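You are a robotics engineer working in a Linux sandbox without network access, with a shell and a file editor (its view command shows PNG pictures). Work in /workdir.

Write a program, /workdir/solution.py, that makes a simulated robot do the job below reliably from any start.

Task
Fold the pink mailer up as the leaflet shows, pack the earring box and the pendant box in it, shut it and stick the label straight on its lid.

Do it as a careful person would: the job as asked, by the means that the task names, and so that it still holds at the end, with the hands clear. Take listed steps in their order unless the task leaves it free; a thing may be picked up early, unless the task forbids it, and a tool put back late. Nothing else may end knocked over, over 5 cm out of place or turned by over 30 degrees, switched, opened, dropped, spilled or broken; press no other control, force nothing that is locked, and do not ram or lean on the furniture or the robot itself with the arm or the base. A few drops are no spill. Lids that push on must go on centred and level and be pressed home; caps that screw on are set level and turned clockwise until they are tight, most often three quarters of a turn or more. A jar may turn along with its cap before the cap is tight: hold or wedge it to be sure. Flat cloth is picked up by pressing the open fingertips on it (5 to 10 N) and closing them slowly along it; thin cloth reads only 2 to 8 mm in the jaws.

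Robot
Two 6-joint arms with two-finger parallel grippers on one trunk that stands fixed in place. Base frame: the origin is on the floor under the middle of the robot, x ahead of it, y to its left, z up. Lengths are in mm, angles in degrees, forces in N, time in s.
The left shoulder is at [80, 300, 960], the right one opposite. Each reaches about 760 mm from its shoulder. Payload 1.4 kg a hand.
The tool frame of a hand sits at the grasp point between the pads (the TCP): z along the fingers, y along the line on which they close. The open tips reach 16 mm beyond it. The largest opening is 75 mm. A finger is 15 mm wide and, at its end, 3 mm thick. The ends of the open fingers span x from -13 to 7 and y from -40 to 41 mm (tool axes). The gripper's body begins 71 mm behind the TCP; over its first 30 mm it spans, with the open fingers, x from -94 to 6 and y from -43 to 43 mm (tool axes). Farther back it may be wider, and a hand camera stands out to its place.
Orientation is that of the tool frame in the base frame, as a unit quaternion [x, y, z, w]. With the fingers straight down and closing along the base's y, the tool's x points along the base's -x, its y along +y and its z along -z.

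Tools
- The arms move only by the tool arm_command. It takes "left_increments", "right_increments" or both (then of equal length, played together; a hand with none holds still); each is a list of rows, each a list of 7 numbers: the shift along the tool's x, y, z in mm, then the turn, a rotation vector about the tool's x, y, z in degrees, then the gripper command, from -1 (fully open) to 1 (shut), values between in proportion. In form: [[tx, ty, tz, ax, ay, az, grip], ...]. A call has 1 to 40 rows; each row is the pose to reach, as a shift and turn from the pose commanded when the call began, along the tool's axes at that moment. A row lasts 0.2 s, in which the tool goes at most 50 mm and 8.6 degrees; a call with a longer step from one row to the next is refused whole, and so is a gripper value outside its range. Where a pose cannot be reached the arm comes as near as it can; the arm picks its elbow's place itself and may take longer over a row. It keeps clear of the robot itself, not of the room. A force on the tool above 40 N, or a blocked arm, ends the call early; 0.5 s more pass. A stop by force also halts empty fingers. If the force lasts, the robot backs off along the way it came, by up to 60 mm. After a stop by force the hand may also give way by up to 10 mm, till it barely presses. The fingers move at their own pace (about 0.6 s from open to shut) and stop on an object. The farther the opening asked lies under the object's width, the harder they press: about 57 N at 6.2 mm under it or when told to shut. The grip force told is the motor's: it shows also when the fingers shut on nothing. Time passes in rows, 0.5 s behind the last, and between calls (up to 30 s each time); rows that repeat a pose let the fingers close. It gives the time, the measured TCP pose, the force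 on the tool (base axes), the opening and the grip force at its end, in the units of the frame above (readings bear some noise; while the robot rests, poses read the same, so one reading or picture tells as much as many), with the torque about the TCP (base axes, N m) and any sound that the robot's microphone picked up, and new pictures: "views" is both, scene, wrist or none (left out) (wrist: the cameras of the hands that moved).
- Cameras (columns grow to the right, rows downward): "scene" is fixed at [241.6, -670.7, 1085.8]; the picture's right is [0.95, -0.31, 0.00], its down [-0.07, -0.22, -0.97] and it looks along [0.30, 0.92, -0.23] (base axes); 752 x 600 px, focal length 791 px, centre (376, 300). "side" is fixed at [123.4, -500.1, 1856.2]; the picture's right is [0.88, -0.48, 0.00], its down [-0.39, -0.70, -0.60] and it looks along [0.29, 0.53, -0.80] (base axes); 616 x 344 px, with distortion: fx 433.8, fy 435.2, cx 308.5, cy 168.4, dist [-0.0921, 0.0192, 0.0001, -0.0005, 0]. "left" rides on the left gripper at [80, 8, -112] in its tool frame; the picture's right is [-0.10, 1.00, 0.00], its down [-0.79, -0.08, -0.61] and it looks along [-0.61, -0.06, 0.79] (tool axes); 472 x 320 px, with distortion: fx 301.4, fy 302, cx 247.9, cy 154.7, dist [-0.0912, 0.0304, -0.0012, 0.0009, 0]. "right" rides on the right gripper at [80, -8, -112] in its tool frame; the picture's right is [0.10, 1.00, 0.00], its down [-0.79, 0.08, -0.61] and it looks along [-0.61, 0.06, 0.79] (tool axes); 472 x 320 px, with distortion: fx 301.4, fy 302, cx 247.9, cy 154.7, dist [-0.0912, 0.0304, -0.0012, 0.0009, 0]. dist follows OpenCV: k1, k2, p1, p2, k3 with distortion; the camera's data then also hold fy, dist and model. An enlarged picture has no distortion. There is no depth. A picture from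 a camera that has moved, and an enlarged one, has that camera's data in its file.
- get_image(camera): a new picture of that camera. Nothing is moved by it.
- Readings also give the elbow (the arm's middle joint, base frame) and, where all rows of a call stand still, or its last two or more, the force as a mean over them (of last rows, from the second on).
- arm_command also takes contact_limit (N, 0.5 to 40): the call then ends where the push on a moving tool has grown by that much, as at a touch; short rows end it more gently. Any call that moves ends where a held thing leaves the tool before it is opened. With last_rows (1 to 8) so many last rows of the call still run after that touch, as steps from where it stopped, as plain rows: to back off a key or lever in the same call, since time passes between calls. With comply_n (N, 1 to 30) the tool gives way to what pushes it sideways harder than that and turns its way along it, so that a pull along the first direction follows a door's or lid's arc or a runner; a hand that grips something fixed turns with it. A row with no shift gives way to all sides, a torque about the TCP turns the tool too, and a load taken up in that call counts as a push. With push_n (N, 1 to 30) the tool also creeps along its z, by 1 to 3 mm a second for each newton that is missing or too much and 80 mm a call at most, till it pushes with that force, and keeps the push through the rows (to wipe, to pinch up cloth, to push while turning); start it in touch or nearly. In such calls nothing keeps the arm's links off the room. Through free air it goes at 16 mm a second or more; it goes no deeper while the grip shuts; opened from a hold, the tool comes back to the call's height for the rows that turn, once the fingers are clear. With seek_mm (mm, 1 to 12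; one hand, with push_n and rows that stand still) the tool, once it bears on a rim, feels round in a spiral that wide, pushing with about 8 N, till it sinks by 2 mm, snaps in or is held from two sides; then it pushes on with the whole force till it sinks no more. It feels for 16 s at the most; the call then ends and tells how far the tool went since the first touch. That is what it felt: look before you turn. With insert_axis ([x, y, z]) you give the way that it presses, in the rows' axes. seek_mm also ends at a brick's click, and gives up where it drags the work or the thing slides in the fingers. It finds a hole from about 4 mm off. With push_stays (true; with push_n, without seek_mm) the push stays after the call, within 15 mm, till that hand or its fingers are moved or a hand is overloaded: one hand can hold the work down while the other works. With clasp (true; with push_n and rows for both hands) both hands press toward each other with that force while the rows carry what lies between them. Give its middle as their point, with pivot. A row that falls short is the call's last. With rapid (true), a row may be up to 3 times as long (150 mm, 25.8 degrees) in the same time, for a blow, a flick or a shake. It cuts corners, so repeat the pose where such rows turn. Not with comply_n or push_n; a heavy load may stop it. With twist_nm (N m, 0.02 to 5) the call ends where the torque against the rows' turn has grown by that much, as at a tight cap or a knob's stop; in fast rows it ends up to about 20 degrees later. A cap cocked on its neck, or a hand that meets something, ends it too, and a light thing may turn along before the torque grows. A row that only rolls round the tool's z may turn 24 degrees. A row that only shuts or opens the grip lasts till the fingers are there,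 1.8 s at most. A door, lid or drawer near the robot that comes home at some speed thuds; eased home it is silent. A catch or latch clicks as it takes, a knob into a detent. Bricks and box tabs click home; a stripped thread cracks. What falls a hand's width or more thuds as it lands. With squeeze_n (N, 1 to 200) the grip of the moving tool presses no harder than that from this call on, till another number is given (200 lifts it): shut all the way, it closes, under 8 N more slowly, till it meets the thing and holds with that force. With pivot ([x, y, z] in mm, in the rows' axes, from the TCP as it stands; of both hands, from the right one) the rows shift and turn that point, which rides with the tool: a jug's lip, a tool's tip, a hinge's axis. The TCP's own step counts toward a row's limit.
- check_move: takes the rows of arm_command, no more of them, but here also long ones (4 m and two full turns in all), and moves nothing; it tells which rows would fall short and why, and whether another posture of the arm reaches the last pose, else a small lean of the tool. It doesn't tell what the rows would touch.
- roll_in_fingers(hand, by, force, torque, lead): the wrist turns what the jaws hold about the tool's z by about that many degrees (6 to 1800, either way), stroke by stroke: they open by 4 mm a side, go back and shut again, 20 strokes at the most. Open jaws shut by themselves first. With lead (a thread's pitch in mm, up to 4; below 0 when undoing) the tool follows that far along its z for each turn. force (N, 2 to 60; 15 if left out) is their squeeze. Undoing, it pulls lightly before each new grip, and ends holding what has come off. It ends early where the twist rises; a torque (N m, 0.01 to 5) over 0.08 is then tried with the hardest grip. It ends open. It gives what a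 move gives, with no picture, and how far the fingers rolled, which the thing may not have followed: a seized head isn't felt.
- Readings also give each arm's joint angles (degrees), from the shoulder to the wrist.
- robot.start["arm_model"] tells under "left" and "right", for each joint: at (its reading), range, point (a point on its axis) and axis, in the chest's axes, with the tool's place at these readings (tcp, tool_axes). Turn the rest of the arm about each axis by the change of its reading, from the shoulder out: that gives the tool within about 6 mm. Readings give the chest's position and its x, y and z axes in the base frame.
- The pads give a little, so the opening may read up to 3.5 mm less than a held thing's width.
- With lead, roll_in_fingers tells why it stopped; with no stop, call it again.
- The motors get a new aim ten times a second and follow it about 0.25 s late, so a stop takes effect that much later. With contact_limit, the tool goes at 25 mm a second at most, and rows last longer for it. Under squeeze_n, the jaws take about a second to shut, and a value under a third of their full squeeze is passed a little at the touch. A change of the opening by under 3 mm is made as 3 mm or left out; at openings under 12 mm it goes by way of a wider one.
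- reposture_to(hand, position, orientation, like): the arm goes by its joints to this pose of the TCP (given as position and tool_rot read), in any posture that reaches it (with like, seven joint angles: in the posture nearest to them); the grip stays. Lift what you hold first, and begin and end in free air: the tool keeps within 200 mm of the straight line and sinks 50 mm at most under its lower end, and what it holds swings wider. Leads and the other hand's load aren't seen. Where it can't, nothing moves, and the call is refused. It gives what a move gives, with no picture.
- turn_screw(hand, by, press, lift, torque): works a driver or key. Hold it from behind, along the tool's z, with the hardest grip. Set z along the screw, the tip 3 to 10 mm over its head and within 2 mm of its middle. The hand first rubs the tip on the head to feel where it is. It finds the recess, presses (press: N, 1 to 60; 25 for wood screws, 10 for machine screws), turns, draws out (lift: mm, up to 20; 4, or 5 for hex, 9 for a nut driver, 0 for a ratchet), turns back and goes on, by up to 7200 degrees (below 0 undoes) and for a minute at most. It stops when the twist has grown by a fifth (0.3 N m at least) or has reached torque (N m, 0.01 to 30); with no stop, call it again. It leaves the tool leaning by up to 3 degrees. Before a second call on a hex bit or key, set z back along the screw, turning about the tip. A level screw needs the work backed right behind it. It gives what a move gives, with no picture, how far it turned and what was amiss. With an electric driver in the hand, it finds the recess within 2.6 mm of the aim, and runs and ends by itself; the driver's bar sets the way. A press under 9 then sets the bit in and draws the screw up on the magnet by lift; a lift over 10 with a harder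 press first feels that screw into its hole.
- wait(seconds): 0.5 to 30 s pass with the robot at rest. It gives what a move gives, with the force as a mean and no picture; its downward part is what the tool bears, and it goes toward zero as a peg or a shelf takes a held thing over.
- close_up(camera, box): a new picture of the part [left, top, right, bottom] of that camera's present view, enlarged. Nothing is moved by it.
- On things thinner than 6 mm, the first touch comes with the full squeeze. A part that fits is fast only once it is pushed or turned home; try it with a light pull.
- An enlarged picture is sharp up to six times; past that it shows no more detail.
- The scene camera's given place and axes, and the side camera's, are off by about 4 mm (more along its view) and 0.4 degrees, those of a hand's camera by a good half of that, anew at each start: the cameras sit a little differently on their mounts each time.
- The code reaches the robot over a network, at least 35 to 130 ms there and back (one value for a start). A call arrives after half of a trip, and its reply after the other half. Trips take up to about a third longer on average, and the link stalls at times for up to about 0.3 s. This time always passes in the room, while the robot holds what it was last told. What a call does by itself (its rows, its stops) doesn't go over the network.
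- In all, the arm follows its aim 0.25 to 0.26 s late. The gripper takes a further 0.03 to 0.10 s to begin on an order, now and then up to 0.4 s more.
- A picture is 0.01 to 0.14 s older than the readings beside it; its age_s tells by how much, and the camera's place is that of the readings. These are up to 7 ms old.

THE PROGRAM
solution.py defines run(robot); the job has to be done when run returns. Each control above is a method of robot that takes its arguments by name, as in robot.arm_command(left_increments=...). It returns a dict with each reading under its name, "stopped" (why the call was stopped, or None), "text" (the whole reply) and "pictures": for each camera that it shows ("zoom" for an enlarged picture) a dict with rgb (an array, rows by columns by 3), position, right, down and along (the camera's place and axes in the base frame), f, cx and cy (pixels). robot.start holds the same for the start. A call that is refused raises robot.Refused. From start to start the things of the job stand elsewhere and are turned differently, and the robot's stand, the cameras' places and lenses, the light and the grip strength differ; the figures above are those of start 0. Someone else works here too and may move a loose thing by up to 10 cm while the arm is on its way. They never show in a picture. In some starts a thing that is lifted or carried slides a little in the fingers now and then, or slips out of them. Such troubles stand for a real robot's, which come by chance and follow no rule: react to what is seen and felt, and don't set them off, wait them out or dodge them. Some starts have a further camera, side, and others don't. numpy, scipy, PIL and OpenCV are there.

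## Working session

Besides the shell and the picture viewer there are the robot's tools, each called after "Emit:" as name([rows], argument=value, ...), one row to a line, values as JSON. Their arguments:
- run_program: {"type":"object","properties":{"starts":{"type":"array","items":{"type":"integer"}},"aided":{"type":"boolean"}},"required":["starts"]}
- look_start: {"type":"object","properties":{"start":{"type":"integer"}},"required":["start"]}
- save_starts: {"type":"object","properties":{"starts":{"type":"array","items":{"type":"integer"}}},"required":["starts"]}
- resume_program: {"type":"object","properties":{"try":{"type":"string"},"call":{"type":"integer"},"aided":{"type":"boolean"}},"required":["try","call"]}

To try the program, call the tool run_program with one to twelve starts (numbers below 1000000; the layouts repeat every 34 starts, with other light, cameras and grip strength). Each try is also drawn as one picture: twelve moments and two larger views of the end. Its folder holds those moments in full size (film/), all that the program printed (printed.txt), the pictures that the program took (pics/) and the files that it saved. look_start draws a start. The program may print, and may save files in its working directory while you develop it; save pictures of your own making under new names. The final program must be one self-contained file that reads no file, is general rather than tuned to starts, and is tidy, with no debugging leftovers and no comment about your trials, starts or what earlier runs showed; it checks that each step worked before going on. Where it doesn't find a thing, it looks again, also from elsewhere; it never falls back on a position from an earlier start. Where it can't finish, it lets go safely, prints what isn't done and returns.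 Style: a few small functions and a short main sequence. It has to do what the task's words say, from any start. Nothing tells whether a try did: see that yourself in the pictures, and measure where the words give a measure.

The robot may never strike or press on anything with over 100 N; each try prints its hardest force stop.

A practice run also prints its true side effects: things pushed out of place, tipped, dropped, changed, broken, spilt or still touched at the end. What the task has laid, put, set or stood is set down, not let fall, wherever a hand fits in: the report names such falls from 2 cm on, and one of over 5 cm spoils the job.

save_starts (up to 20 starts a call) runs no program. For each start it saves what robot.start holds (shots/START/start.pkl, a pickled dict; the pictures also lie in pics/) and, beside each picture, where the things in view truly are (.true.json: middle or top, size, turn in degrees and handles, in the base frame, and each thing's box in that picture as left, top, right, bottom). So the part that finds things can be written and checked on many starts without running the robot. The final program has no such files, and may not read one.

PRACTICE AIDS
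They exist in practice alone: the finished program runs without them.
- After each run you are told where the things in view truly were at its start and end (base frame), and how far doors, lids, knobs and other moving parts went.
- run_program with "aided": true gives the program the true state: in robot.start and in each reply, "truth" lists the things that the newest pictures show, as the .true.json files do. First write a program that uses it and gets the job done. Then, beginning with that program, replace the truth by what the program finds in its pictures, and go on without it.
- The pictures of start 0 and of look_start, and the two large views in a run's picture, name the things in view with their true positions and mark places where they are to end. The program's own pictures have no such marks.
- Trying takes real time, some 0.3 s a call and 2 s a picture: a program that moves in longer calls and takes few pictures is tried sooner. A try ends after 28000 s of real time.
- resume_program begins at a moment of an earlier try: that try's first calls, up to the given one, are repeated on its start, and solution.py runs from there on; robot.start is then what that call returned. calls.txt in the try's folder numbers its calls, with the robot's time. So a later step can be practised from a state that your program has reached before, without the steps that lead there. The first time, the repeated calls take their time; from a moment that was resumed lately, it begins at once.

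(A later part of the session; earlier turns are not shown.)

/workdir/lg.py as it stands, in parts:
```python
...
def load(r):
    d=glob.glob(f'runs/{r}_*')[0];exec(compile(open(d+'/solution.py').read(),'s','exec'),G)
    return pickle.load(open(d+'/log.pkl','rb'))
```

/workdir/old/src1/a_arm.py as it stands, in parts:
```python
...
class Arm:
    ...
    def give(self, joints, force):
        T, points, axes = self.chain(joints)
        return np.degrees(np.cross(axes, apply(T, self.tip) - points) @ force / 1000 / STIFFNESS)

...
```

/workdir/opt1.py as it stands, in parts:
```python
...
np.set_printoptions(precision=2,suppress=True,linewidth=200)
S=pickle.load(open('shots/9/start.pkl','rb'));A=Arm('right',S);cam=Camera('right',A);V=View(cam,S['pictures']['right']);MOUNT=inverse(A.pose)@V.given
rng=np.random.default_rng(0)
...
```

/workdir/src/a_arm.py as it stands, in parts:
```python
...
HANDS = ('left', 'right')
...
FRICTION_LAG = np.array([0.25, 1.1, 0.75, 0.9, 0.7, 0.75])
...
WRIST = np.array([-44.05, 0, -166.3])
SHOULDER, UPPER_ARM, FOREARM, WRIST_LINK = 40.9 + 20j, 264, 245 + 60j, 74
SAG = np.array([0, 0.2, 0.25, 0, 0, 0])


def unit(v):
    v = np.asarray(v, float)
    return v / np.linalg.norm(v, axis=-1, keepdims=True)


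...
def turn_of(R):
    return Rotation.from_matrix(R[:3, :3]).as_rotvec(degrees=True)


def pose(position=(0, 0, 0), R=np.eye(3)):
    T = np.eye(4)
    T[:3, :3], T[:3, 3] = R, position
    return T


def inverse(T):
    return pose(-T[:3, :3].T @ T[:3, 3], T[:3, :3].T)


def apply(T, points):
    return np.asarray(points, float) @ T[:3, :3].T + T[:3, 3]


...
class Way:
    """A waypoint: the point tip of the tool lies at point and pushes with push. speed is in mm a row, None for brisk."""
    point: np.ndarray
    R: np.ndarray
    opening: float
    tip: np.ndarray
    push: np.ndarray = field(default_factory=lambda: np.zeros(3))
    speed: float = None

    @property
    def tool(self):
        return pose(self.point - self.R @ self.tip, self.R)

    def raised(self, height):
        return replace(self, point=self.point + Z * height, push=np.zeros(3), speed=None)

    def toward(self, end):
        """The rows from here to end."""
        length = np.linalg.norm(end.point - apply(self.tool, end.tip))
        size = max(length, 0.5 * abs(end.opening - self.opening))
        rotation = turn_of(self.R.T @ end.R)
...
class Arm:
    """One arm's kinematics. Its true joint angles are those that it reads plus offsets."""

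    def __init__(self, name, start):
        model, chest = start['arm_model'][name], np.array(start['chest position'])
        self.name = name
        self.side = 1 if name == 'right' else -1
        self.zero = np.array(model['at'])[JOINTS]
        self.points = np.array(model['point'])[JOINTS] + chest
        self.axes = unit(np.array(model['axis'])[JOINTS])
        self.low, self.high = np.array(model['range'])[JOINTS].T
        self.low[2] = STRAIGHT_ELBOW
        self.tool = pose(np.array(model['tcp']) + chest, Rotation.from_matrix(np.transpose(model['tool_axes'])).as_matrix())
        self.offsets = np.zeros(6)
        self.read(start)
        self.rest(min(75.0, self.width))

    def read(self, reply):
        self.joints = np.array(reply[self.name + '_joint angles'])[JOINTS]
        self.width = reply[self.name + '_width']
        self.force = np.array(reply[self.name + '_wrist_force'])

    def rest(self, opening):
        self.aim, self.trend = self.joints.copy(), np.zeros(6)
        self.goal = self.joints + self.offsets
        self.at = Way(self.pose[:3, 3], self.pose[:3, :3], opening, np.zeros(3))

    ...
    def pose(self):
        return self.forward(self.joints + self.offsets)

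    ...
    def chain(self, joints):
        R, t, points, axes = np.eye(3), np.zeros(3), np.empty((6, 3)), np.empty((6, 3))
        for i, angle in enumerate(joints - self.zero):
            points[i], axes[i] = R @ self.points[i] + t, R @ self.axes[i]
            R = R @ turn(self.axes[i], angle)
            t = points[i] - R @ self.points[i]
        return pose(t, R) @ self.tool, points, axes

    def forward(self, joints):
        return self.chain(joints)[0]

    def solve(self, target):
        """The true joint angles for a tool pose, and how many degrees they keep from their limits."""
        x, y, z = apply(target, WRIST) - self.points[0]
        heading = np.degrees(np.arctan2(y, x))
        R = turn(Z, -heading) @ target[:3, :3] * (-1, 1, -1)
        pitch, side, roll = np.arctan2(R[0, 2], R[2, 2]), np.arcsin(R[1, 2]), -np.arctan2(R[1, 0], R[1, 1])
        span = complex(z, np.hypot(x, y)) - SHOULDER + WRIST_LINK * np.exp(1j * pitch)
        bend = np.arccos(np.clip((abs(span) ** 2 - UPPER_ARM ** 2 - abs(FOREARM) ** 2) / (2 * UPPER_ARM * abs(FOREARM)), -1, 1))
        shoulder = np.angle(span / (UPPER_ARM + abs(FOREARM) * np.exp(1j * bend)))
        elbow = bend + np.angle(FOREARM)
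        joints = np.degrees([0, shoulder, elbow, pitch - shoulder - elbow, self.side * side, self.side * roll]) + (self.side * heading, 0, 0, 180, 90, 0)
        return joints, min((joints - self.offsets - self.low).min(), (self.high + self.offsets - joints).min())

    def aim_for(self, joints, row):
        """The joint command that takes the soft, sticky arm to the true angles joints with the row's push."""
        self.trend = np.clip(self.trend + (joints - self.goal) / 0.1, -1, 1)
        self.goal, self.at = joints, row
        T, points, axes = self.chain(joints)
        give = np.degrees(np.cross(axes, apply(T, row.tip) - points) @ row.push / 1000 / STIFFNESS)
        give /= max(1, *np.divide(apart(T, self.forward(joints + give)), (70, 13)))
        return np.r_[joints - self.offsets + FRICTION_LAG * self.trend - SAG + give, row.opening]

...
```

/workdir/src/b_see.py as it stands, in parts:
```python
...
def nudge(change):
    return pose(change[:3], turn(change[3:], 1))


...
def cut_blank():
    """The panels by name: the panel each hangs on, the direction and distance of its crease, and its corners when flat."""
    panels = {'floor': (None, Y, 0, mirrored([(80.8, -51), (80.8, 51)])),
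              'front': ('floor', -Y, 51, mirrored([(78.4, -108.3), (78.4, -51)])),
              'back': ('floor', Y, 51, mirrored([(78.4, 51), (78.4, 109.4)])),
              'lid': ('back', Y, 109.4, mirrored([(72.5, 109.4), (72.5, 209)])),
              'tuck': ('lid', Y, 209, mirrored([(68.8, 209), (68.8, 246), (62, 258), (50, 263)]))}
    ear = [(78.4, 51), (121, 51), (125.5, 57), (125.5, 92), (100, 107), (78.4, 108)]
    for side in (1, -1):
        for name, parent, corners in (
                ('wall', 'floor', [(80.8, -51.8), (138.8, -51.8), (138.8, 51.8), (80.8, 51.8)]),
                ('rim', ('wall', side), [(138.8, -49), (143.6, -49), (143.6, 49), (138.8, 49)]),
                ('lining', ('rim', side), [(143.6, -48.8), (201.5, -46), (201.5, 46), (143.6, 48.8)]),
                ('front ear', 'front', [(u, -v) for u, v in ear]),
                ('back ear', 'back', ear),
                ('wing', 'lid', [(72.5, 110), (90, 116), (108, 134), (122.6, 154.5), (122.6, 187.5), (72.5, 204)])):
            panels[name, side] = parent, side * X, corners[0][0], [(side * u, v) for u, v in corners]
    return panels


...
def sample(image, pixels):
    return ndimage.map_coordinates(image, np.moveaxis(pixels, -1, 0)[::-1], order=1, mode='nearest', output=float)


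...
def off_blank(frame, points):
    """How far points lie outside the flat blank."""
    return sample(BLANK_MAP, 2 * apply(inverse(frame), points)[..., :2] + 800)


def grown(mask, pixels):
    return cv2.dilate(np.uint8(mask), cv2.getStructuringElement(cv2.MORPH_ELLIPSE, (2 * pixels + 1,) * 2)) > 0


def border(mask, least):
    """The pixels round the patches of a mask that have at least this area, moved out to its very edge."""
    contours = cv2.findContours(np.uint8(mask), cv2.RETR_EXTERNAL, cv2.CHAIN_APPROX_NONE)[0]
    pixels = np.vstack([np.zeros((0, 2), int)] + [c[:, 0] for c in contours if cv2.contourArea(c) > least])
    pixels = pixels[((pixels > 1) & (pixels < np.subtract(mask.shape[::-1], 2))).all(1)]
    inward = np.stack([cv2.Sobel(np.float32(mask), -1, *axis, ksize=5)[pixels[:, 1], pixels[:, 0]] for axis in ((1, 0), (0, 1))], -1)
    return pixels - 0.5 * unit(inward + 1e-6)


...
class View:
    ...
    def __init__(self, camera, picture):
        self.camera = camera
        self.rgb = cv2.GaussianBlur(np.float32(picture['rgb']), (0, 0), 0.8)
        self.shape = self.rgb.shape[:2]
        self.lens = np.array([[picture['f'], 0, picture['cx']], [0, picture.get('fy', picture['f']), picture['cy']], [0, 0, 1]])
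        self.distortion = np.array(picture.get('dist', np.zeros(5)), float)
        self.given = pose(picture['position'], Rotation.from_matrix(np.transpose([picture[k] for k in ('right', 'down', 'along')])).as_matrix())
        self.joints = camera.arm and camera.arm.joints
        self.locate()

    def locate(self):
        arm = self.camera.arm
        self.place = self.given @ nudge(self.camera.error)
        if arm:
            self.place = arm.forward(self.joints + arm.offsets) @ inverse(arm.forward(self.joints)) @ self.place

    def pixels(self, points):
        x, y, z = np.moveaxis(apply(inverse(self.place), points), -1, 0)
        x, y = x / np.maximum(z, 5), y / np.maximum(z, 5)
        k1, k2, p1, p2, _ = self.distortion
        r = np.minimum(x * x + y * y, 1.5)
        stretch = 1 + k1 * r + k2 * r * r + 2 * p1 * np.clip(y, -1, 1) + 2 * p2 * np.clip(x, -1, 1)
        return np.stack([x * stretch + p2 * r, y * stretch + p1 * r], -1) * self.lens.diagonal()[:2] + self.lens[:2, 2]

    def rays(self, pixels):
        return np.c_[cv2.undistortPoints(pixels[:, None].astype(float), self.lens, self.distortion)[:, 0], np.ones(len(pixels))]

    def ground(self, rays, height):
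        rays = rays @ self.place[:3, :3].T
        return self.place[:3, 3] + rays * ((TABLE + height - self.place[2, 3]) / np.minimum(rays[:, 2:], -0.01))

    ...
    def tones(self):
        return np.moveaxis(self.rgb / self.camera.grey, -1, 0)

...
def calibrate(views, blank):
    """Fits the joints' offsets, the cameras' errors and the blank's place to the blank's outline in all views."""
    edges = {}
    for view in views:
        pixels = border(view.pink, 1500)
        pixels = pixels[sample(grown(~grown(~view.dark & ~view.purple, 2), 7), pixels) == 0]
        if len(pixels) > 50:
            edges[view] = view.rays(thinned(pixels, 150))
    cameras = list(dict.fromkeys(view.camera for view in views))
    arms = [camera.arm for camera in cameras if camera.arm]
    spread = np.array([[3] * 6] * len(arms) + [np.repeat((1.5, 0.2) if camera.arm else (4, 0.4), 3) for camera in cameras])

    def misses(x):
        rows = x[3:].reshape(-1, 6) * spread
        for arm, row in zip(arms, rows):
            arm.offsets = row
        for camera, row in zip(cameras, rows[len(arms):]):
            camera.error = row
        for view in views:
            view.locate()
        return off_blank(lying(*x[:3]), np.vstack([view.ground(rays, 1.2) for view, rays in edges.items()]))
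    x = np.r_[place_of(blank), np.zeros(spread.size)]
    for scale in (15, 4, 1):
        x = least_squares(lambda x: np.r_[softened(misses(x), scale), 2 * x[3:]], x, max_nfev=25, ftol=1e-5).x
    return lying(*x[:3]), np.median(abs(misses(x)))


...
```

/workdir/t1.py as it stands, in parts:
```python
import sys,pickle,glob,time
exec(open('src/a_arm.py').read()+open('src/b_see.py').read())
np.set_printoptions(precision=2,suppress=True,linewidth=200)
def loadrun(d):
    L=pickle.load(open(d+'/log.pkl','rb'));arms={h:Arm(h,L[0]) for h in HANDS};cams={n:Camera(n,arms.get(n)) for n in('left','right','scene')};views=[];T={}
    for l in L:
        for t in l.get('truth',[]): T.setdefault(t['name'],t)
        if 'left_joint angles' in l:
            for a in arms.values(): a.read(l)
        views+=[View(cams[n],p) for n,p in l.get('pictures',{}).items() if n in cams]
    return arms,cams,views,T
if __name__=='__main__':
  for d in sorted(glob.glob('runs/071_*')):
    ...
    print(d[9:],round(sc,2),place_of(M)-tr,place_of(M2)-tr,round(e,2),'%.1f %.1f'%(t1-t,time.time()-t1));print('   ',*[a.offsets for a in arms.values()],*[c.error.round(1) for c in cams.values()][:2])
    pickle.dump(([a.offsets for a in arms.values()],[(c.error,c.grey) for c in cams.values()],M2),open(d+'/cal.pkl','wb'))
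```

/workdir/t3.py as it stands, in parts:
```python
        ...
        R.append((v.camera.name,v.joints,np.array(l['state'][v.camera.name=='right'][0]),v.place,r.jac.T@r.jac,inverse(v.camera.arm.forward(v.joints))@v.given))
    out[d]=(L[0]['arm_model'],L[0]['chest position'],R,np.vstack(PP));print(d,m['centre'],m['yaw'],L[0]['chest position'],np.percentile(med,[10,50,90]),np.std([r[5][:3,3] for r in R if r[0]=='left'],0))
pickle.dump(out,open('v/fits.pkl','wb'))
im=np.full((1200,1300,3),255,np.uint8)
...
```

View /workdir/v/a.png

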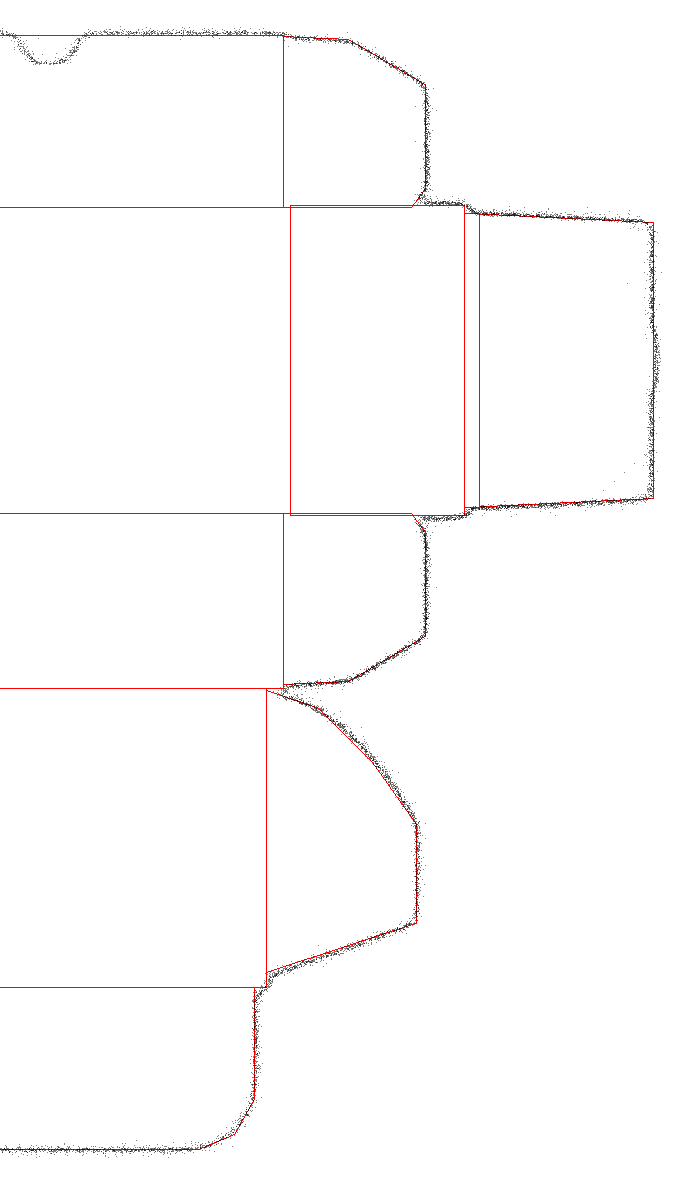

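```bash
cd /workdir && python - <<'E'
import json,glob,numpy as np,collections
D=collections.defaultdict(list);Sz={}
for s in range(34):
    T={t['name']:t for f in glob.glob(f'shots/{s}/pics/*.true.json') for t in json.load(open(f))['things']}
    if 'pink mailer' not in T: continue
    c=np.array(T['pink mailer']['centre'][:2])
    for n,t in T.items():
        if n.startswith('pink mailer ') and 'centre' in t:
            k=n[12:].replace('left ','').replace('right ','');D[k].append(np.linalg.norm(t['centre'][:2]-c));Sz[k]=t.get('size')
for k in D: print(k,round(np.mean(D[k]),2),Sz[k])
E
cat > t4.py <<'E'
from t1 import *
out=pickle.load(open('v/fits.pkl','rb'));S=pickle.load(open('shots/9/start.pkl','rb'))
def grav(a,q):
    T,P,A=a.chain(q)
    C=[P[1],(P[1]+P[2])/2,(P[2]+P[3])/2,P[4],P[5],apply(T,[-30,0,-90])];M=[.1,1.47,.98,.47,.4,.6]
    return np.array([sum(A[i]@np.cross((C[j]-P[i])/1000,[0,0,-9.8*M[j]]) for j in range(i,6)) for i in range(6)])
DATA=[]
for d,(am,ch,R,_) in out.items():
  for h in HANDS:
    a=Arm(h,dict(S,arm_model=am,**{'chest position':ch}));E=[r for r in R if r[0]==h];mt=pose(np.mean([r[5][:3,3] for r in E],0),Rotation.from_matrix([r[5][:3,:3] for r in E]).mean().as_matrix())
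    def err(x,r):
        D=inverse(r[3])@a.forward(r[1]+x[:6])@r[5]@nudge(x[6:12]);return np.r_[D[:3,3],turn_of(D)]
    W=[np.linalg.cholesky(np.linalg.inv(np.linalg.inv(r[4])*3+np.diag([.3]*3+[.05]*3)**2)).T for r in E]
    x=least_squares(lambda x:np.r_[np.concatenate([w@err(x,r) for w,r in zip(W,E)]),x[6:]/np.repeat((1.5,.2),3)],np.zeros(12),loss='soft_l1').x
    DATA.append((d[9:]+h[0],x,[dict(q=r[1],dq=r[1]-r[2],g=grav(a,r[1]+x[:6]),W=w,e=err(x,r),J=np.array([(err(x+k*.01,r)-err(x,r))*100 for k in np.eye(12)]).T,C=r[3],ch=a.chain(r[1]+x[:6])) for w,r in zip(W,E)]))
def links(v):
    T,P,A=v['ch'];U=np.array([unit(P[2]-P[1]),unit(P[3]-P[2])]);return np.r_[v['C'][:3,:3].T@U.T,np.zeros((3,2))]
def base(v):
    R,p=v['C'][:3,:3],v['C'][:3,3]-v['ch'][1][0];return np.c_[np.r_[R.T,np.zeros((3,3))],np.r_[R.T@np.cross(np.eye(3)[:2],p).T*np.pi/180,R.T[:,:2]]*.2]
TERMS=dict(flex=lambda v:v['J'][:,:6]*v['g'],lash=lambda v:v['J'][:,:6]*np.tanh(v['dq']*5),glash=lambda v:v['J'][:,:6]*np.tanh(v['g']*20),gain=lambda v:v['J'][:,:6]*(v['q']-(10,10,100,40,90,0))/100,links=links,base=base)
if __name__=='__main__':
 for use in sys.argv[1:]:
    use,show=[u for u in use.strip('!').split('+') if u in TERMS],'!' in use;chi=[];tips=[]
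    for name,x,V in DATA:
        Js=[np.hstack([v['J']]+[TERMS[u](v) for u in use]) for v in V];n=Js[0].shape[1];pr=1/np.r_[[3]*6,[1.5]*3,[.2]*3,[2]*(n-12)];x0=np.r_[x,np.zeros(n-12)]
        Am=np.vstack([v['W']@J for v,J in zip(V,Js)]);b=np.concatenate([v['W']@v['e'] for v in V]);w=np.ones(len(b))
        for it in range(8):
            s=np.linalg.lstsq(np.r_[Am*w[:,None],np.diag(pr)],-np.r_[b*w,pr*x0],rcond=None)[0];r=Am@s+b;w=(1+r*r/4)**-.5
        chi.append(np.mean(abs(r)));tips+=[(e:=J@s+v['e'])[:3]+np.cross(np.radians(e[3:]),(0,-20,150)) for v,J in zip(V,Js)]
        if show: print(name,(x0+s)[:6].round(1),(x0+s)[6:9].round(1),(x0+s)[12:])
    print(use,np.mean(chi).round(2),np.median(np.abs(tips),0))
E
python t4.py none flex lash glash gain links base flex+lash flex+lash+gain flex+lash+links flex+lash+base flex+lash+glash flex+lash+glash+gain+links+base 'flex+lash!'
```

```text
inner wall 171.96 None
wall top 141.27 None
front ear 127.47 None
outer wall 110.01 None
front wall 79.63 None
back ear 127.43 None
lid wing 185.68 None
tuck flap 234.52 None
lid 159.16 None
back wall 80.12 None
[] 2.86 [1.74 1.44 1.39]
['flex'] 2.43 [1.43 1.2  1.17]
['lash'] 2.56 [1.27 1.33 1.41]
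['glash'] 2.72 [1.59 1.36 1.36]
['gain'] 2.35 [1.27 1.18 1.28]
['links'] 2.52 [1.33 1.07 1.29]
['base'] 1.51 [0.87 0.67 0.91]
['flex', 'lash'] 2.19 [1.24 1.12 1.12]
['flex', 'lash', 'gain'] 1.97 [0.94 1.05 1.09]
['flex', 'lash', 'links'] 2.03 [1.07 0.98 1.22]
['flex', 'lash', 'base'] 0.85 [0.47 0.6  0.59]
['flex', 'lash', 'glash'] 2.13 [1.17 1.07 1.15]
['flex', 'lash', 'glash', 'gain', 'links', 'base'] 0.76 [0.45 0.55 0.57]
start10l [-0.6  2.1 -2.4  2.   0.6 -0.5] [ 1.5  1.9 -0.2] [ 0.   -0.06  0.25  0.39 -0.88 -1.76  0.21 -0.03  0.01  0.09  0.08  0.11]
start10r [-0.7  1.  -2.   1.4 -0.9 -0.6] [-0.9 -1.6  5.8] [ 0.   -0.04  0.19  0.28 -0.2   0.31  0.25 -0.03 -0.09  0.02  0.09  0.13]
start24l [-1.5  4.5 -4.4  6.5  1.3  3.5] [ 3.9  4.3 -0.7] [-0.   -0.08  0.09  0.81 -2.27 -0.96  0.17  0.05 -0.33 -0.17 -0.04  0.15]
start24r [-0.3 -2.   0.8 -2.1 -0.1  4.5] [2.2 0.3 3.5] [ 0.    0.11  0.22  0.1  -0.61  1.11  0.12  0.08  0.05  0.04  0.1   0.03]
start29l [ 0.5 -3.3  2.4 -3.5 -0.2 -1. ] [-3.4  0.7 -0.1] [ 0.    0.13 -0.01  0.51  2.1   0.53  0.16  0.    0.05  0.04  0.03  0.01]
start29r [-0.2 -0.4 -1.5  0.4  0.5  2.2] [ 1.2 -0.3  1.5] [-0.    0.03  0.4   0.28 -0.91 -1.58  0.18 -0.01 -0.09  0.03  0.18  0.06]
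start6l [ 0.2 -2.9  2.1 -3.5 -0.6  0.2] [-1.8 -1.4  0.9] [ 0.    0.11  0.09  0.43 -0.17 -0.91  0.22 -0.05 -0.02  0.25  0.15  0.2 ]
start6r [ 0.2 -1.9  0.7 -2.  -0.3 -2.2] [ 0.9 -1.8 -2.2] [ 0.    0.11  0.06  0.57  0.43  0.06  0.14  0.09 -0.    0.01  0.11  0.18]
start8l [-0.3 -4.1  3.7 -4.6 -0.6  5. ] [ 1.5  0.4 -3.2] [ 0.    0.21 -0.1   0.79  1.81 -0.36  0.1   0.12  0.12  0.16  0.15  0.12]
start8r [-0.4  0.6 -2.8  1.  -0.2 -0.3] [-0.8  0.9  1.7] [-0.    0.02  0.41  0.31 -1.15 -0.53  0.14 -0.02 -0.13  0.14  0.15  0.08]
start9l [ 0.7 -3.2  2.2 -3.6  0.7 -0.9] [-1.2  2.6 -4.3] [-0.    0.16  0.07  0.49  0.34  0.22  0.17  0.06 -0.07 -0.05  0.1   0.1 ]
start9r [ 0.6 -0.4 -0.6  0.5  1.6 -2.5] [0.1 0.1 2.5] [-0.    0.01  0.07  0.47  0.02  0.47  0.14  0.05 -0.01  0.07  0.01  0.06]
['flex', 'lash'] 2.19 [1.24 1.12 1.12]
```

```bash
cd /workdir && python t4.py 'base+flex+lash!'
```

```text
start10l [0.  0.4 0.5 1.9 0.  0.3] [ 0.4 -0.1  0.7] [10.35  1.58 -0.78  1.35 -5.18 -0.    0.02  0.01  0.44  0.75 -1.17  0.18  0.04  0.07  0.1   0.07  0.07]
start10r [-0.4 -0.  -0.5  1.3 -1.1 -0.3] [-0.2 -1.8  4.7] [ 5.76 -0.7  -1.68  0.07 -2.87  0.    0.06  0.08  0.45  1.24  0.19  0.19  0.04 -0.03  0.03  0.05  0.03]
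start24l [ 0.3 -0.1  0.1  6.   0.3  5.2] [ 2.2  2.6 -0.1] [24.63  6.73 -1.73  2.19 -1.61 -0.    0.04  0.11  0.53  0.51 -1.62  0.17  0.07 -0.01  0.06  0.08  0.05]
start24r [ 0.   0.2  0.  -1.5 -0.5  4.9] [2.  0.3 5.4] [-4.32 -4.68 -2.08 -1.06 -6.77 -0.    0.06  0.03  0.31  0.73  0.94  0.19  0.02  0.02  0.1   0.11  0.06]
start29l [ 0.4 -1.1  0.5 -3.2  0.2 -1.2] [-2.9  1.8  1.7] [-9.64  1.16  0.66 -1.15 -0.82  0.    0.07 -0.01  0.48  1.06  0.12  0.17  0.06  0.05  0.08  0.11  0.04]
start29r [-0.4 -0.1  0.1  0.4 -0.1  2.2] [ 1.2 -0.9  1.1] [ 0.83  0.64 -0.39 -2.02 -4.35  0.    0.05  0.09  0.36  0.62  0.64  0.22  0.05  0.06  0.11  0.14  0.06]
start6l [-0.8 -0.1 -0.1 -2.4 -0.8 -0.6] [-0.4 -0.3  1.1] [-12.06  -2.19  -1.34   1.2   -3.01  -0.     0.02  -0.02   0.37   0.98   0.82   0.2   -0.04   0.01   0.23   0.16   0.17]
start6r [ 0.1  0.3 -0.3 -1.7 -0.5 -2.2] [ 0.2 -2.1 -1.3] [-4.65 -1.66 -0.39 -0.53 -5.45  0.    0.04  0.03  0.51  0.89  0.29  0.18  0.08  0.03  0.07  0.12  0.13]
start8l [-0.2 -1.3  1.2 -4.1 -0.7  5.2] [ 0.9  0.7 -0.9] [-9.21  3.37  1.4   1.43 -2.51  0.    0.1   0.    0.53  1.3  -0.55  0.19  0.08  0.06  0.17  0.15  0.08]
start8r [-0.6  0.9 -0.2  0.8 -0.7 -0.3] [-0.6 -0.2  1.4] [ 3.39  2.46 -0.58 -0.18 -6.04 -0.    0.03  0.05  0.4   0.53  0.53  0.15  0.04  0.02  0.16  0.09  0.11]
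start9l [ 0.6  0.   0.6 -3.5  0.3 -0.9] [-0.9  2.3 -3.5] [-7.36  2.57  2.39  1.27 -5.17  0.    0.05  0.04  0.4   0.88 -0.74  0.18  0.02 -0.02  0.05  0.1   0.05]
start9r [ 0.   0.  -0.3  0.3  1.5 -3. ] [-0.7  0.6  1.2] [-1.97  5.02 -0.16  0.25 -2.16  0.    0.02  0.05  0.4   0.68 -0.41  0.18  0.02  0.02  0.09  0.07  0.06]
['base', 'flex', 'lash'] 0.85 [0.47 0.6  0.59]
```

```bash
cd /workdir && python - <<'E'
import pickle,numpy as np
np.set_printoptions(precision=1,suppress=True,linewidth=200)
out=pickle.load(open('v/fits.pkl','rb'))
for d,(am,ch,R,_) in out.items():
    for h in('left','right'):
        P=np.array(am[h]['point']);print(d[9:],h,P[0],np.linalg.norm(np.diff(np.r_[P[[0,1,3,4,5,6]],[am[h]['tcp']]],axis=0),axis=1),np.mean([r[5][:3,3] for r in R if r[0]==h],0))
E
```

```text
start10 left [ 60.  300.  -40.9] [ 45.5 264.  252.2  83.9  53.  138.2] [  79.5    7.8 -111.9]
start10 right [  60.  -300.   -40.9] [ 45.6 264.  252.3  83.9  53.  138.2] [  79.9   -7.6 -111.5]
start24 left [ 60.  300.  -40.9] [ 45.5 264.  252.2  83.9  52.9 138.2] [  80.4    7.8 -111.7]
start24 right [  60.  -300.   -40.9] [ 45.5 264.  252.2  83.9  53.  138.2] [  79.4   -8.  -111.3]
start29 left [ 60.  300.  -40.9] [ 45.5 264.  252.2  83.9  53.  138.1] [  79.6    8.  -111.9]
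start29 right [  60.  -300.   -40.9] [ 45.5 264.  252.2  83.9  53.  138.2] [  79.1   -7.6 -111. ]
start6 left [ 60.  300.  -40.9] [ 45.5 263.9 252.3  83.9  53.  138.2] [  79.5    7.7 -111.9]
start6 right [  60.  -300.   -40.9] [ 45.5 263.9 252.3  83.9  52.9 138.3] [  79.7   -7.5 -111.4]
start8 left [ 60.  300.  -40.9] [ 45.5 264.  252.3  83.9  52.9 138.2] [  79.5    7.7 -111.9]
start8 right [  60.  -300.   -40.9] [ 45.6 264.  252.3  83.9  53.  138.3] [  79.9   -7.6 -111.7]
start9 left [ 60.  300.  -40.9] [ 45.5 264.  252.3  83.9  53.  138.2] [  79.7    7.6 -112. ]
start9 right [  60.  -300.   -40.9] [ 45.5 264.  252.2  83.9  53.  138.2] [  79.3   -7.5 -111.3]
```

```bash
cd /workdir && sed -i 's/(201.5, -46), (201.5, 46)/(200.3, -46), (200.3, 46)/; s/(90, 116), (108, 134), (122.6, 154.5), (122.6, 187.5), (72.5, 204)/(90, 115.8), (108, 133.3), (122.6, 154.3), (122.6, 187.5), (72.5, 205)/' src/b_see.py && sed -i 's/return pixels - 0.5 \* unit/return pixels - 0.15 * unit/' src/b_see.py && python t3.py && python - <<'E'
s=open('t4.py').read()
s=s.replace("TERMS=dict(","def tcp(v):\n    T,P,A=v['ch'];R=v['C'][:3,:3];return np.r_[R.T@np.cross(A[3:],v['C'][:3,3]-T[:3,3]).T*np.pi/180,R.T@A[3:].T]\nTERMS=dict(tcp=tcp,shift=lambda v:base(v)[:,:3]*5,tilt=lambda v:base(v)[:,3:],")
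open('t4.py','w').write(s)
E
python t4.py shift tcp tcp+flex+lash shift+flex shift+lash shift+tilt+flex+lash shift+tcp+flex+lash 'shift+flex+lash!'
```

```text
runs/071_start10 [488.0, -50.0, 741.0] 144.0 [-0.0, -0.1, 960.1] [0.34 0.42 0.65] [0.26 0.38 0.34]
runs/071_start24 [486.0, -43.0, 741.0] 42.0 [0.1, -0.0, 959.9] [0.33 0.42 0.56] [0.2  0.39 0.23]
runs/071_start29 [480.0, 143.0, 741.0] -84.0 [-0.1, -0.2, 960.2] [0.32 0.43 0.52] [0.26 0.5  0.32]
runs/071_start6 [308.0, -19.0, 741.0] -110.0 [-0.0, -0.2, 960.0] [0.31 0.38 0.55] [0.17 0.34 0.22]
runs/071_start8 [508.0, 132.0, 741.0] -155.0 [0.0, -0.1, 960.0] [0.37 0.46 0.56] [0.18 0.28 0.26]
runs/071_start9 [398.0, 17.0, 741.0] -76.0 [0.1, 0.0, 960.0] [0.32 0.42 0.5 ] [0.25 0.24 0.2 ]
['shift'] 1.8 [0.82 0.57 0.69]
['tcp'] 2.73 [1.34 1.19 1.17]
['tcp', 'flex', 'lash'] 2.05 [0.97 0.92 1.02]
['shift', 'flex'] 1.6 [0.71 0.5  0.59]
['shift', 'lash'] 1.44 [0.58 0.55 0.59]
['shift', 'tilt', 'flex', 'lash'] 0.68 [0.34 0.37 0.43]
['shift', 'tcp', 'flex', 'lash'] 1.16 [0.55 0.47 0.55]
start10l [ 0.1 -1.   0.   2.1  0.5  0.3] [ 0.2  0.7 -0.5] [ 2.47  0.17 -0.73 -0.    0.05  0.19  0.3  -0.64 -1.22  0.19  0.04  0.01  0.07  0.1   0.07]
start10r [-0.3 -0.4 -0.6  1.4 -1.  -0.3] [-0.2 -2.1  3.6] [ 1.19 -0.23 -0.27  0.    0.05  0.11  0.32  0.53  1.07  0.2   0.01 -0.06 -0.    0.07  0.04]
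start24l [ 0.5 -0.7 -0.3  6.1  0.5  5.3] [ 1.8  3.1 -0.7] [ 5.37  1.7  -0.59  0.    0.06  0.25  0.51  0.23 -1.92  0.17  0.06 -0.09  0.02  0.09  0.06]
start24r [-0.  -1.4 -0.4 -1.3  0.1  4.8] [2.3 0.8 4.1] [-0.83 -0.61 -0.81  0.    0.07  0.17  0.15 -1.45  1.3   0.16  0.08  0.06  0.1   0.11  0.09]
start29l [ 0.3 -0.8  0.1 -3.1  0.1 -1.3] [-2.4  0.9  1.2] [-2.35  0.15  0.23  0.    0.05  0.    0.37  0.65  0.44  0.19  0.06  0.01  0.04  0.1   0.03]
start29r [-0.5 -0.6 -1.3  0.5  0.5  2. ] [ 0.3  0.2 -0. ] [-0.27  0.45 -0.56  0.    0.03  0.36  0.29 -0.95  0.23  0.19  0.01 -0.04  0.07  0.16  0.05]
start6l [-0.9 -0.2 -0.9 -2.3 -0.5 -0.8] [-0.6 -0.3  1.2] [-2.94 -0.5  -0.29  0.    0.    0.09  0.28 -0.03  3.32  0.16 -0.05  0.02  0.22  0.14  0.16]
start6r [ 0.2 -0.7 -0.8 -1.5 -0.2 -2.2] [ 0.7 -2.2 -2.5] [-0.88 -0.38 -0.25 -0.    0.04  0.14  0.26 -0.7   1.7   0.16  0.03 -0.02 -0.    0.11  0.21]
start8l [-0.2 -1.5  0.5 -3.8 -0.5  5.1] [ 0.9  1.  -1.4] [-2.18  0.78  0.04 -0.    0.07  0.08  0.39  0.34 -0.43  0.19  0.05  0.05  0.17  0.16  0.13]
start8r [-0.9 -1.2 -0.5  0.7 -0.5 -0.8] [-0.7 -0.3  0.4] [ 0.78  1.1  -0.16 -0.    0.07  0.28  0.29 -0.13  0.6   0.17  0.03 -0.03  0.12  0.1   0.08]
start9l [ 0.5 -0.6 -0.  -3.5  0.7 -1.1] [-1.5  1.8 -4.1] [-1.7   0.22  0.71 -0.    0.03  0.17  0.26 -0.42  0.85  0.08  0.   -0.08 -0.04 -0.01  0.12]
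start9r [-0.1 -0.5 -0.1  0.2  1.6 -3.2] [-1.   0.5  0.1] [-0.36  1.25 -0.09 -0.    0.02  0.06  0.33  0.36  1.3   0.2   0.01  0.03  0.11  0.09  0.06]
['shift', 'flex', 'lash'] 1.22 [0.54 0.51 0.59]
```

```bash
cd /workdir && python t4.py shift+tilt shift+tilt+flex shift+tilt+lash 'shift+tilt+flex+lash!' shift+tilt+flex+lash+glash shift+tilt+flex+lash+gain shift+tilt+flex+lash+links
```

```text
['shift', 'tilt'] 1.45 [0.73 0.47 0.64]
['shift', 'tilt', 'flex'] 1.21 [0.61 0.46 0.55]
['shift', 'tilt', 'lash'] 0.94 [0.38 0.47 0.42]
start10l [0.2 0.3 0.3 2.  0.1 0.5] [ 0.2 -0.3 -0. ] [ 2.36  0.52 -0.39  0.49 -4.88  0.    0.03  0.04  0.42  0.77 -0.37  0.19  0.04  0.05  0.1   0.07  0.04]
start10r [-0.3  0.2 -0.8  1.4 -1.1 -0.2] [-0.2 -2.2  4.2] [ 1.11 -0.31 -0.32  0.53 -3.02  0.    0.05  0.1   0.43  1.2   0.25  0.19  0.03 -0.04  0.01  0.06  0.05]
start24l [ 0.5 -0.4  0.2  6.2  0.3  5.4] [ 2.   2.9 -0.8] [ 5.26  1.75 -0.72  1.15 -1.51  0.    0.04  0.1   0.53  0.44 -1.52  0.17  0.07 -0.02  0.06  0.07  0.03]
start24r [ 0.1  0.7 -0.3 -1.5 -0.5  5. ] [ 2.1 -0.5  5.4] [-1.05 -1.16 -0.22 -0.57 -7.48 -0.    0.05  0.05  0.36  0.83  0.66  0.17  0.02  0.02  0.09  0.09  0.04]
start29l [ 0.3 -0.4 -0.2 -3.2  0.2 -1.2] [-2.6  1.2  1.8] [-2.41  0.23  0.16 -1.08 -2.26 -0.    0.06  0.05  0.46  1.02  0.23  0.19  0.05  0.01  0.06  0.11  0.05]
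start29r [-0.5  0.1 -0.4  0.5 -0.1  2.2] [ 0.9 -0.8  0.3] [ 0.05  0.2  -0.49 -0.97 -5.6  -0.    0.05  0.16  0.36  0.73  1.98  0.21  0.05  0.06  0.13  0.11  0.06]
start6l [-0.9  0.1 -0.7 -2.2 -0.7 -0.7] [-0.3 -0.7  1.1] [-2.74 -0.48 -0.42  0.18 -3.55  0.    0.03  0.04  0.45  1.15  1.66  0.2  -0.03 -0.01  0.2   0.15  0.2 ]
start6r [ 0.2  0.5 -0.6 -1.6 -0.5 -2.1] [ 0.4 -2.4 -2.2] [-0.98 -0.5  -0.26 -0.19 -5.72 -0.    0.03  0.05  0.41  0.63  0.68  0.18  0.07  0.02  0.07  0.13  0.14]
start8l [-0.1 -0.6  0.7 -4.  -0.7  5.3] [ 1.   0.8 -0.9] [-2.37  0.93  0.12  0.55 -3.97 -0.    0.08 -0.01  0.52  1.27 -0.68  0.19  0.07  0.05  0.15  0.14  0.1 ]
start8r [-0.7  0.8 -0.1  0.7 -0.8 -0.4] [-0.7 -0.2  0.9] [ 0.42  0.45 -0.21 -0.26 -5.99  0.    0.02  0.04  0.38  0.68  0.93  0.16  0.02  0.02  0.16  0.1   0.12]
start9l [ 0.6  0.5  0.1 -3.4  0.4 -0.8] [-1.1  1.9 -4.1] [-1.71  0.5   0.4   1.13 -5.77 -0.    0.03  0.07  0.34  0.66  0.17  0.17  0.03 -0.01  0.06  0.1   0.05]
start9r [-0.1  0.  -0.2  0.2  1.5 -3.1] [-1.   0.4  0.5] [-0.48  1.14 -0.13  0.34 -2.62  0.    0.02  0.05  0.38  0.74  0.81  0.21  0.02  0.04  0.1   0.11  0.07]
['shift', 'tilt', 'flex', 'lash'] 0.68 [0.34 0.37 0.43]
['shift', 'tilt', 'flex', 'lash', 'glash'] 0.64 [0.33 0.36 0.45]
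['shift', 'tilt', 'flex', 'lash', 'gain'] 0.64 [0.3  0.33 0.41]
['shift', 'tilt', 'flex', 'lash', 'links'] 0.67 [0.34 0.35 0.42]
```

```bash
cd /workdir && cp -r src old/src_071 && python - <<'E'
s=open('src/a_arm.py').read()
s=s.replace("SAG = np.array([0, 0.2, 0.25, 0, 0, 0])\n","""SAG = np.array([0, 0.2, 0.25, 0, 0, 0])
BACKLASH = np.array([0.19, 0.04, 0.02, 0.1, 0.1, 0.08])
DROOP = np.array([0, 0.0012, 0.001, 0.0043, 0.006, 0.002])
HAND_MIDDLE = np.array([-30, 0, -90])
""")
s=s.replace('''"""One arm's kinematics. Its true joint angles are those that it reads plus offsets."""''','''"""One arm's kinematics, with the errors of its joints' zeros (offsets) and of its mounting (base)."""''')
s=s.replace("""        self.offsets = np.zeros(6)
""","""        self.offsets, self.base = np.zeros(6), np.eye(4)
""")
s=s.replace("""        self.goal = self.joints + self.offsets
""","""        self.goal = self.links + self.offsets
""")
s=s.replace("""    @property
    def pose(self):
        return self.forward(self.joints + self.offsets)
""","""    def droop(self, joints):
        T, points, axes = self.chain(joints)
        return -DROOP * np.cross(axes, apply(T, HAND_MIDDLE) - points)[:, 2]

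    @property
    def links(self):
        \"\"\"The joint angles as read, with what the gears give.\"\"\"
        return self.joints + self.droop(self.joints) + BACKLASH * np.tanh(5 * (self.joints - self.aim))

    @property
    def pose(self):
        return self.forward(self.links + self.offsets)
""")
s=s.replace("R, t, points, axes = np.eye(3), np.zeros(3), np.empty","R, t, points, axes = self.base[:3, :3], self.base[:3, 3], np.empty")
s=s.replace("""        x, y, z = apply(target, WRIST) - self.points[0]
""","""        target = inverse(self.base) @ target
        x, y, z = apply(target, WRIST) - self.points[0]
""")
s=s.replace("joints - self.offsets + FRICTION_LAG * self.trend - SAG + give","joints - self.offsets - self.droop(joints) + (FRICTION_LAG + BACKLASH) * self.trend - SAG + give")
open('src/a_arm.py','w').write(s)
s=open('src/b_see.py').read()
s=s.replace("""        self.joints = camera.arm and camera.arm.joints
        self.locate()

    def locate(self):
        arm = self.camera.arm
        self.place = self.given @ nudge(self.camera.error)
        if arm:
            self.place = arm.forward(self.joints + arm.offsets) @ inverse(arm.forward(self.joints)) @ self.place
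""","""        if arm := camera.arm:
            self.links, self.given = arm.links, inverse(arm.forward(arm.joints)) @ arm.base @ self.given
        self.locate()

    def locate(self):
        self.place = self.given @ nudge(self.camera.error)
        if arm := self.camera.arm:
            self.place = arm.forward(self.links + arm.offsets) @ self.place
""")
s=s.replace("""    spread = np.array([[3] * 6] * len(arms) + [np.repeat((1.5, 0.2) if camera.arm else (4, 0.4), 3) for camera in cameras])
""","""    spread = np.array([(0.7, 0.7, 0.7, 4, 2, 4), (14, 7, 4, 0.3, 1, 0)] * len(arms)
                      + [np.multiply((3, 3, 6, 0.4, 0.4, 0.4), 0.55 if camera.arm else 1) for camera in cameras])
""")
s=s.replace("""        rows = x[3:].reshape(-1, 6) * spread
        for arm, row in zip(arms, rows):
            arm.offsets = row
        for camera, row in zip(cameras, rows[len(arms):]):
            camera.error = row
""","""        rows = iter(x[3:].reshape(-1, 6) * spread)
        for arm in arms:
            arm.offsets, arm.base = next(rows), blank_spot @ nudge(next(rows)) @ inverse(blank_spot)
        for camera in cameras:
            camera.error = next(rows)
""")
s=s.replace("    edges = {}\n    for view in views:","    edges, blank_spot = {}, pose(blank[:3, 3])\n    for view in views:")
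open('src/b_see.py','w').write(s)
s=open('t1.py').read()
s=s.replace("            for a in arms.values(): a.read(l)\n","            for a in arms.values(): a.read(l)\n        for a,st in zip(arms.values(),l['state']): a.aim=np.array(st[0])\n")
s=s.replace("[a.offsets for a in arms.values()],[(c","[(a.offsets,a.base) for a in arms.values()],[(c")
s=s.replace("    pickle.dump(","""    for h in HANDS:
        V=[v for v in views if v.camera.name==h][1:];im=np.median([v.tones[1]/np.percentile(v.tones[1][90:125,225:275],75) for v in V],0)[95:135,225:275];w=np.clip((.8-im)/.5,0,1).sum(1);r=np.interp(3,w[:25].clip(0)+np.arange(25)*1e-6,np.arange(25));row=np.clip((.8-im)/.5,0,1)[int(r)+4:int(r)+8].sum(0)
        print('   tip',h,np.array([225+row@np.arange(50)/row.sum(),95+r])-V[0].pixels(apply(arms[h].forward(V[0].links+arms[h].offsets),(6.5,0,16))),end='')
    print()
    pickle.dump(""")
open('t1.py','w').write(s)
E
python t1.py
```

```text
start10 0.87 [-3. -5.  0.] [-5.25 -2.79  0.17] 0.6 0.7 2.7
    [0.06 0.37 0.06 2.13 0.1  0.52] [-0.17  0.29 -0.73  1.56 -0.98 -0.26] [ 0.3 -0.2  0.6  0.1  0.1  0.1] [-0.6 -1.9  4.8  0.3 -0.1 -0. ]
   tip left [-0.05  2.04]   tip right [-0.45 -0.83]
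start24 0.73 [-11.  -7.   0.] [39.78 -3.71  0.03] 0.63 0.7 12.5
    [ 0.39 -0.66  0.59  6.17  0.2   5.32] [ 0.15  1.18 -0.77 -1.35 -0.43  5.  ] [ 2.1  2.8 -0.3 -0.   0.2  0. ] [ 1.8 -0.7  6.6 -0.1 -0.1 -0.2]
   tip left [ 0.67 -0.3 ]   tip right [-1.05  1.24]
start29 0.8 [-15.  12.  -0.] [ 3.07 -0.53  0.34] 0.56 0.7 3.0
    [ 0.1   0.03 -0.75 -2.86  0.28 -1.14] [-0.15  0.63 -0.11  0.45 -0.12  2.15] [-2.5  1.1  2.9 -0.  -0.   0.1] [ 0.5 -1.4  2.3  0.1 -0.   0. ]
   tip left [ 0.66 -0.26]   tip right [0.37 0.24]
start6 0.8 [-13.   4.  -4.] [ 0.2   1.66 -0.49] 0.67 0.7 3.3
    [-0.35  0.09 -0.62 -2.41 -0.69 -0.69] [-0.3   0.46 -0.67 -1.47 -0.48 -2.1 ] [ 0.3 -1.5  2.   0.1 -0.1 -0.1] [-0.1 -2.6 -1.2 -0.   0.   0. ]
   tip left [1.   1.17]   tip right [ 0.29 -0.16]
start8 0.75 [-8. -2. -1.] [-0.89 -0.88  0.45] 0.76 0.7 3.4
    [-0.55  0.64 -0.35 -3.87 -0.62  5.29] [-0.37  0.46 -0.03  0.61 -0.83 -0.46] [ 1.6  0.8 -1.3 -0.2  0.1 -0. ] [-1.4 -1.5  2.7 -0.   0.1  0.1]
   tip left [0.91 0.38]   tip right [-2.19 -1.94]
start9 0.81 [-13.   8.  -2.] [-1.46 -0.14  0.62] 0.6 0.7 2.8
    [ 0.04  0.39  0.12 -3.23  0.42 -0.8 ] [ 0.45  0.02 -0.28  0.14  1.51 -3.07] [-0.6  1.6 -2.8 -0.  -0.3 -0.2] [-1.  -0.2  1.3  0.   0.   0. ]
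   tip left [ 0.57 -1.04]   tip right [0.58 0.48]
```

```bash
cd /workdir && cat > t2.py <<'E'
from t1 import *
def loadcal(d):
    arms,cams,views,T=loadrun(d);off,ce,M2=pickle.load(open(d+'/cal.pkl','rb'))
    for a,o in zip(arms.values(),off): a.offsets,a.base=o
    for c,(e,g) in zip(cams.values(),ce): c.error,c.grey=e,g
    for v in views: v.locate()
    return arms,cams,views,T,M2
if __name__=='__main__':
  arms,cams,views,T,M2=loadcal('runs/071_start24');print(cams['scene'].error,[a.base[:3,3] for a in arms.values()])
  for v in views:
    px=border(v.pink,1500);px=px[sample(grown(~grown(~v.dark&~v.purple,2),7),px)==0]
    if len(px)<10: continue
    r=off_blank(M2,v.ground(v.rays(px),1.2));a=v.camera.arm
    if np.percentile(abs(r),80)>2.2: print(v.camera.name,len(px),np.percentile(r,[10,50,90]))
E
python t2.py
```

```text
[-4.58  2.76 -3.62 -0.6  -1.71  0.84] [array([70.15,  9.  , -4.17]), array([ 59.89, -10.92,  -1.57])]
scene 1825 [-29.93  68.92 338.92]
scene 2031 [-24.66  79.64 354.33]
left 603 [ -0.92   0.09 162.12]
right 759 [ -0.83   0.15 274.42]
left 612 [ -0.51   0.95 333.24]
right 542 [ -1.57   0.11 249.04]
left 600 [-2.57 -0.96  1.72]
right 1019 [ -0.69   0.21 193.29]
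left 855 [ -1.05   0.13 250.25]
scene 1895 [-24.19  77.39 364.86]
```

```bash
cd /workdir && python - <<'E'
from t2 import *
ims=[]
for s in(24,8):
  arms,cams,views,T,M2=loadcal(f'runs/071_start{s}')
  for v in [[v for v in views if v.camera.name==n][k] for n,k in(('scene',1),('left',7),('right',13))]:
    im=np.uint8(v.rgb[...,::-1]).copy();im[v.pink&~(cv2.erode(np.uint8(v.pink),None)>0)]=(0,255,0);ims.append(cv2.resize(im,(472,320)));print(v.camera.grey)
cv2.imwrite('v/a.jpg',np.vstack([np.hstack(ims[:3]),np.hstack(ims[3:])]))
E
```

```text
[108.68 113.55 117.9 ]
[118.1  126.62 133.15]
[117.13 122.64 126.88]
[135.82 139.88 144.02]
[121.26 125.67 122.04]
[127.59 136.53 145.7 ]
```

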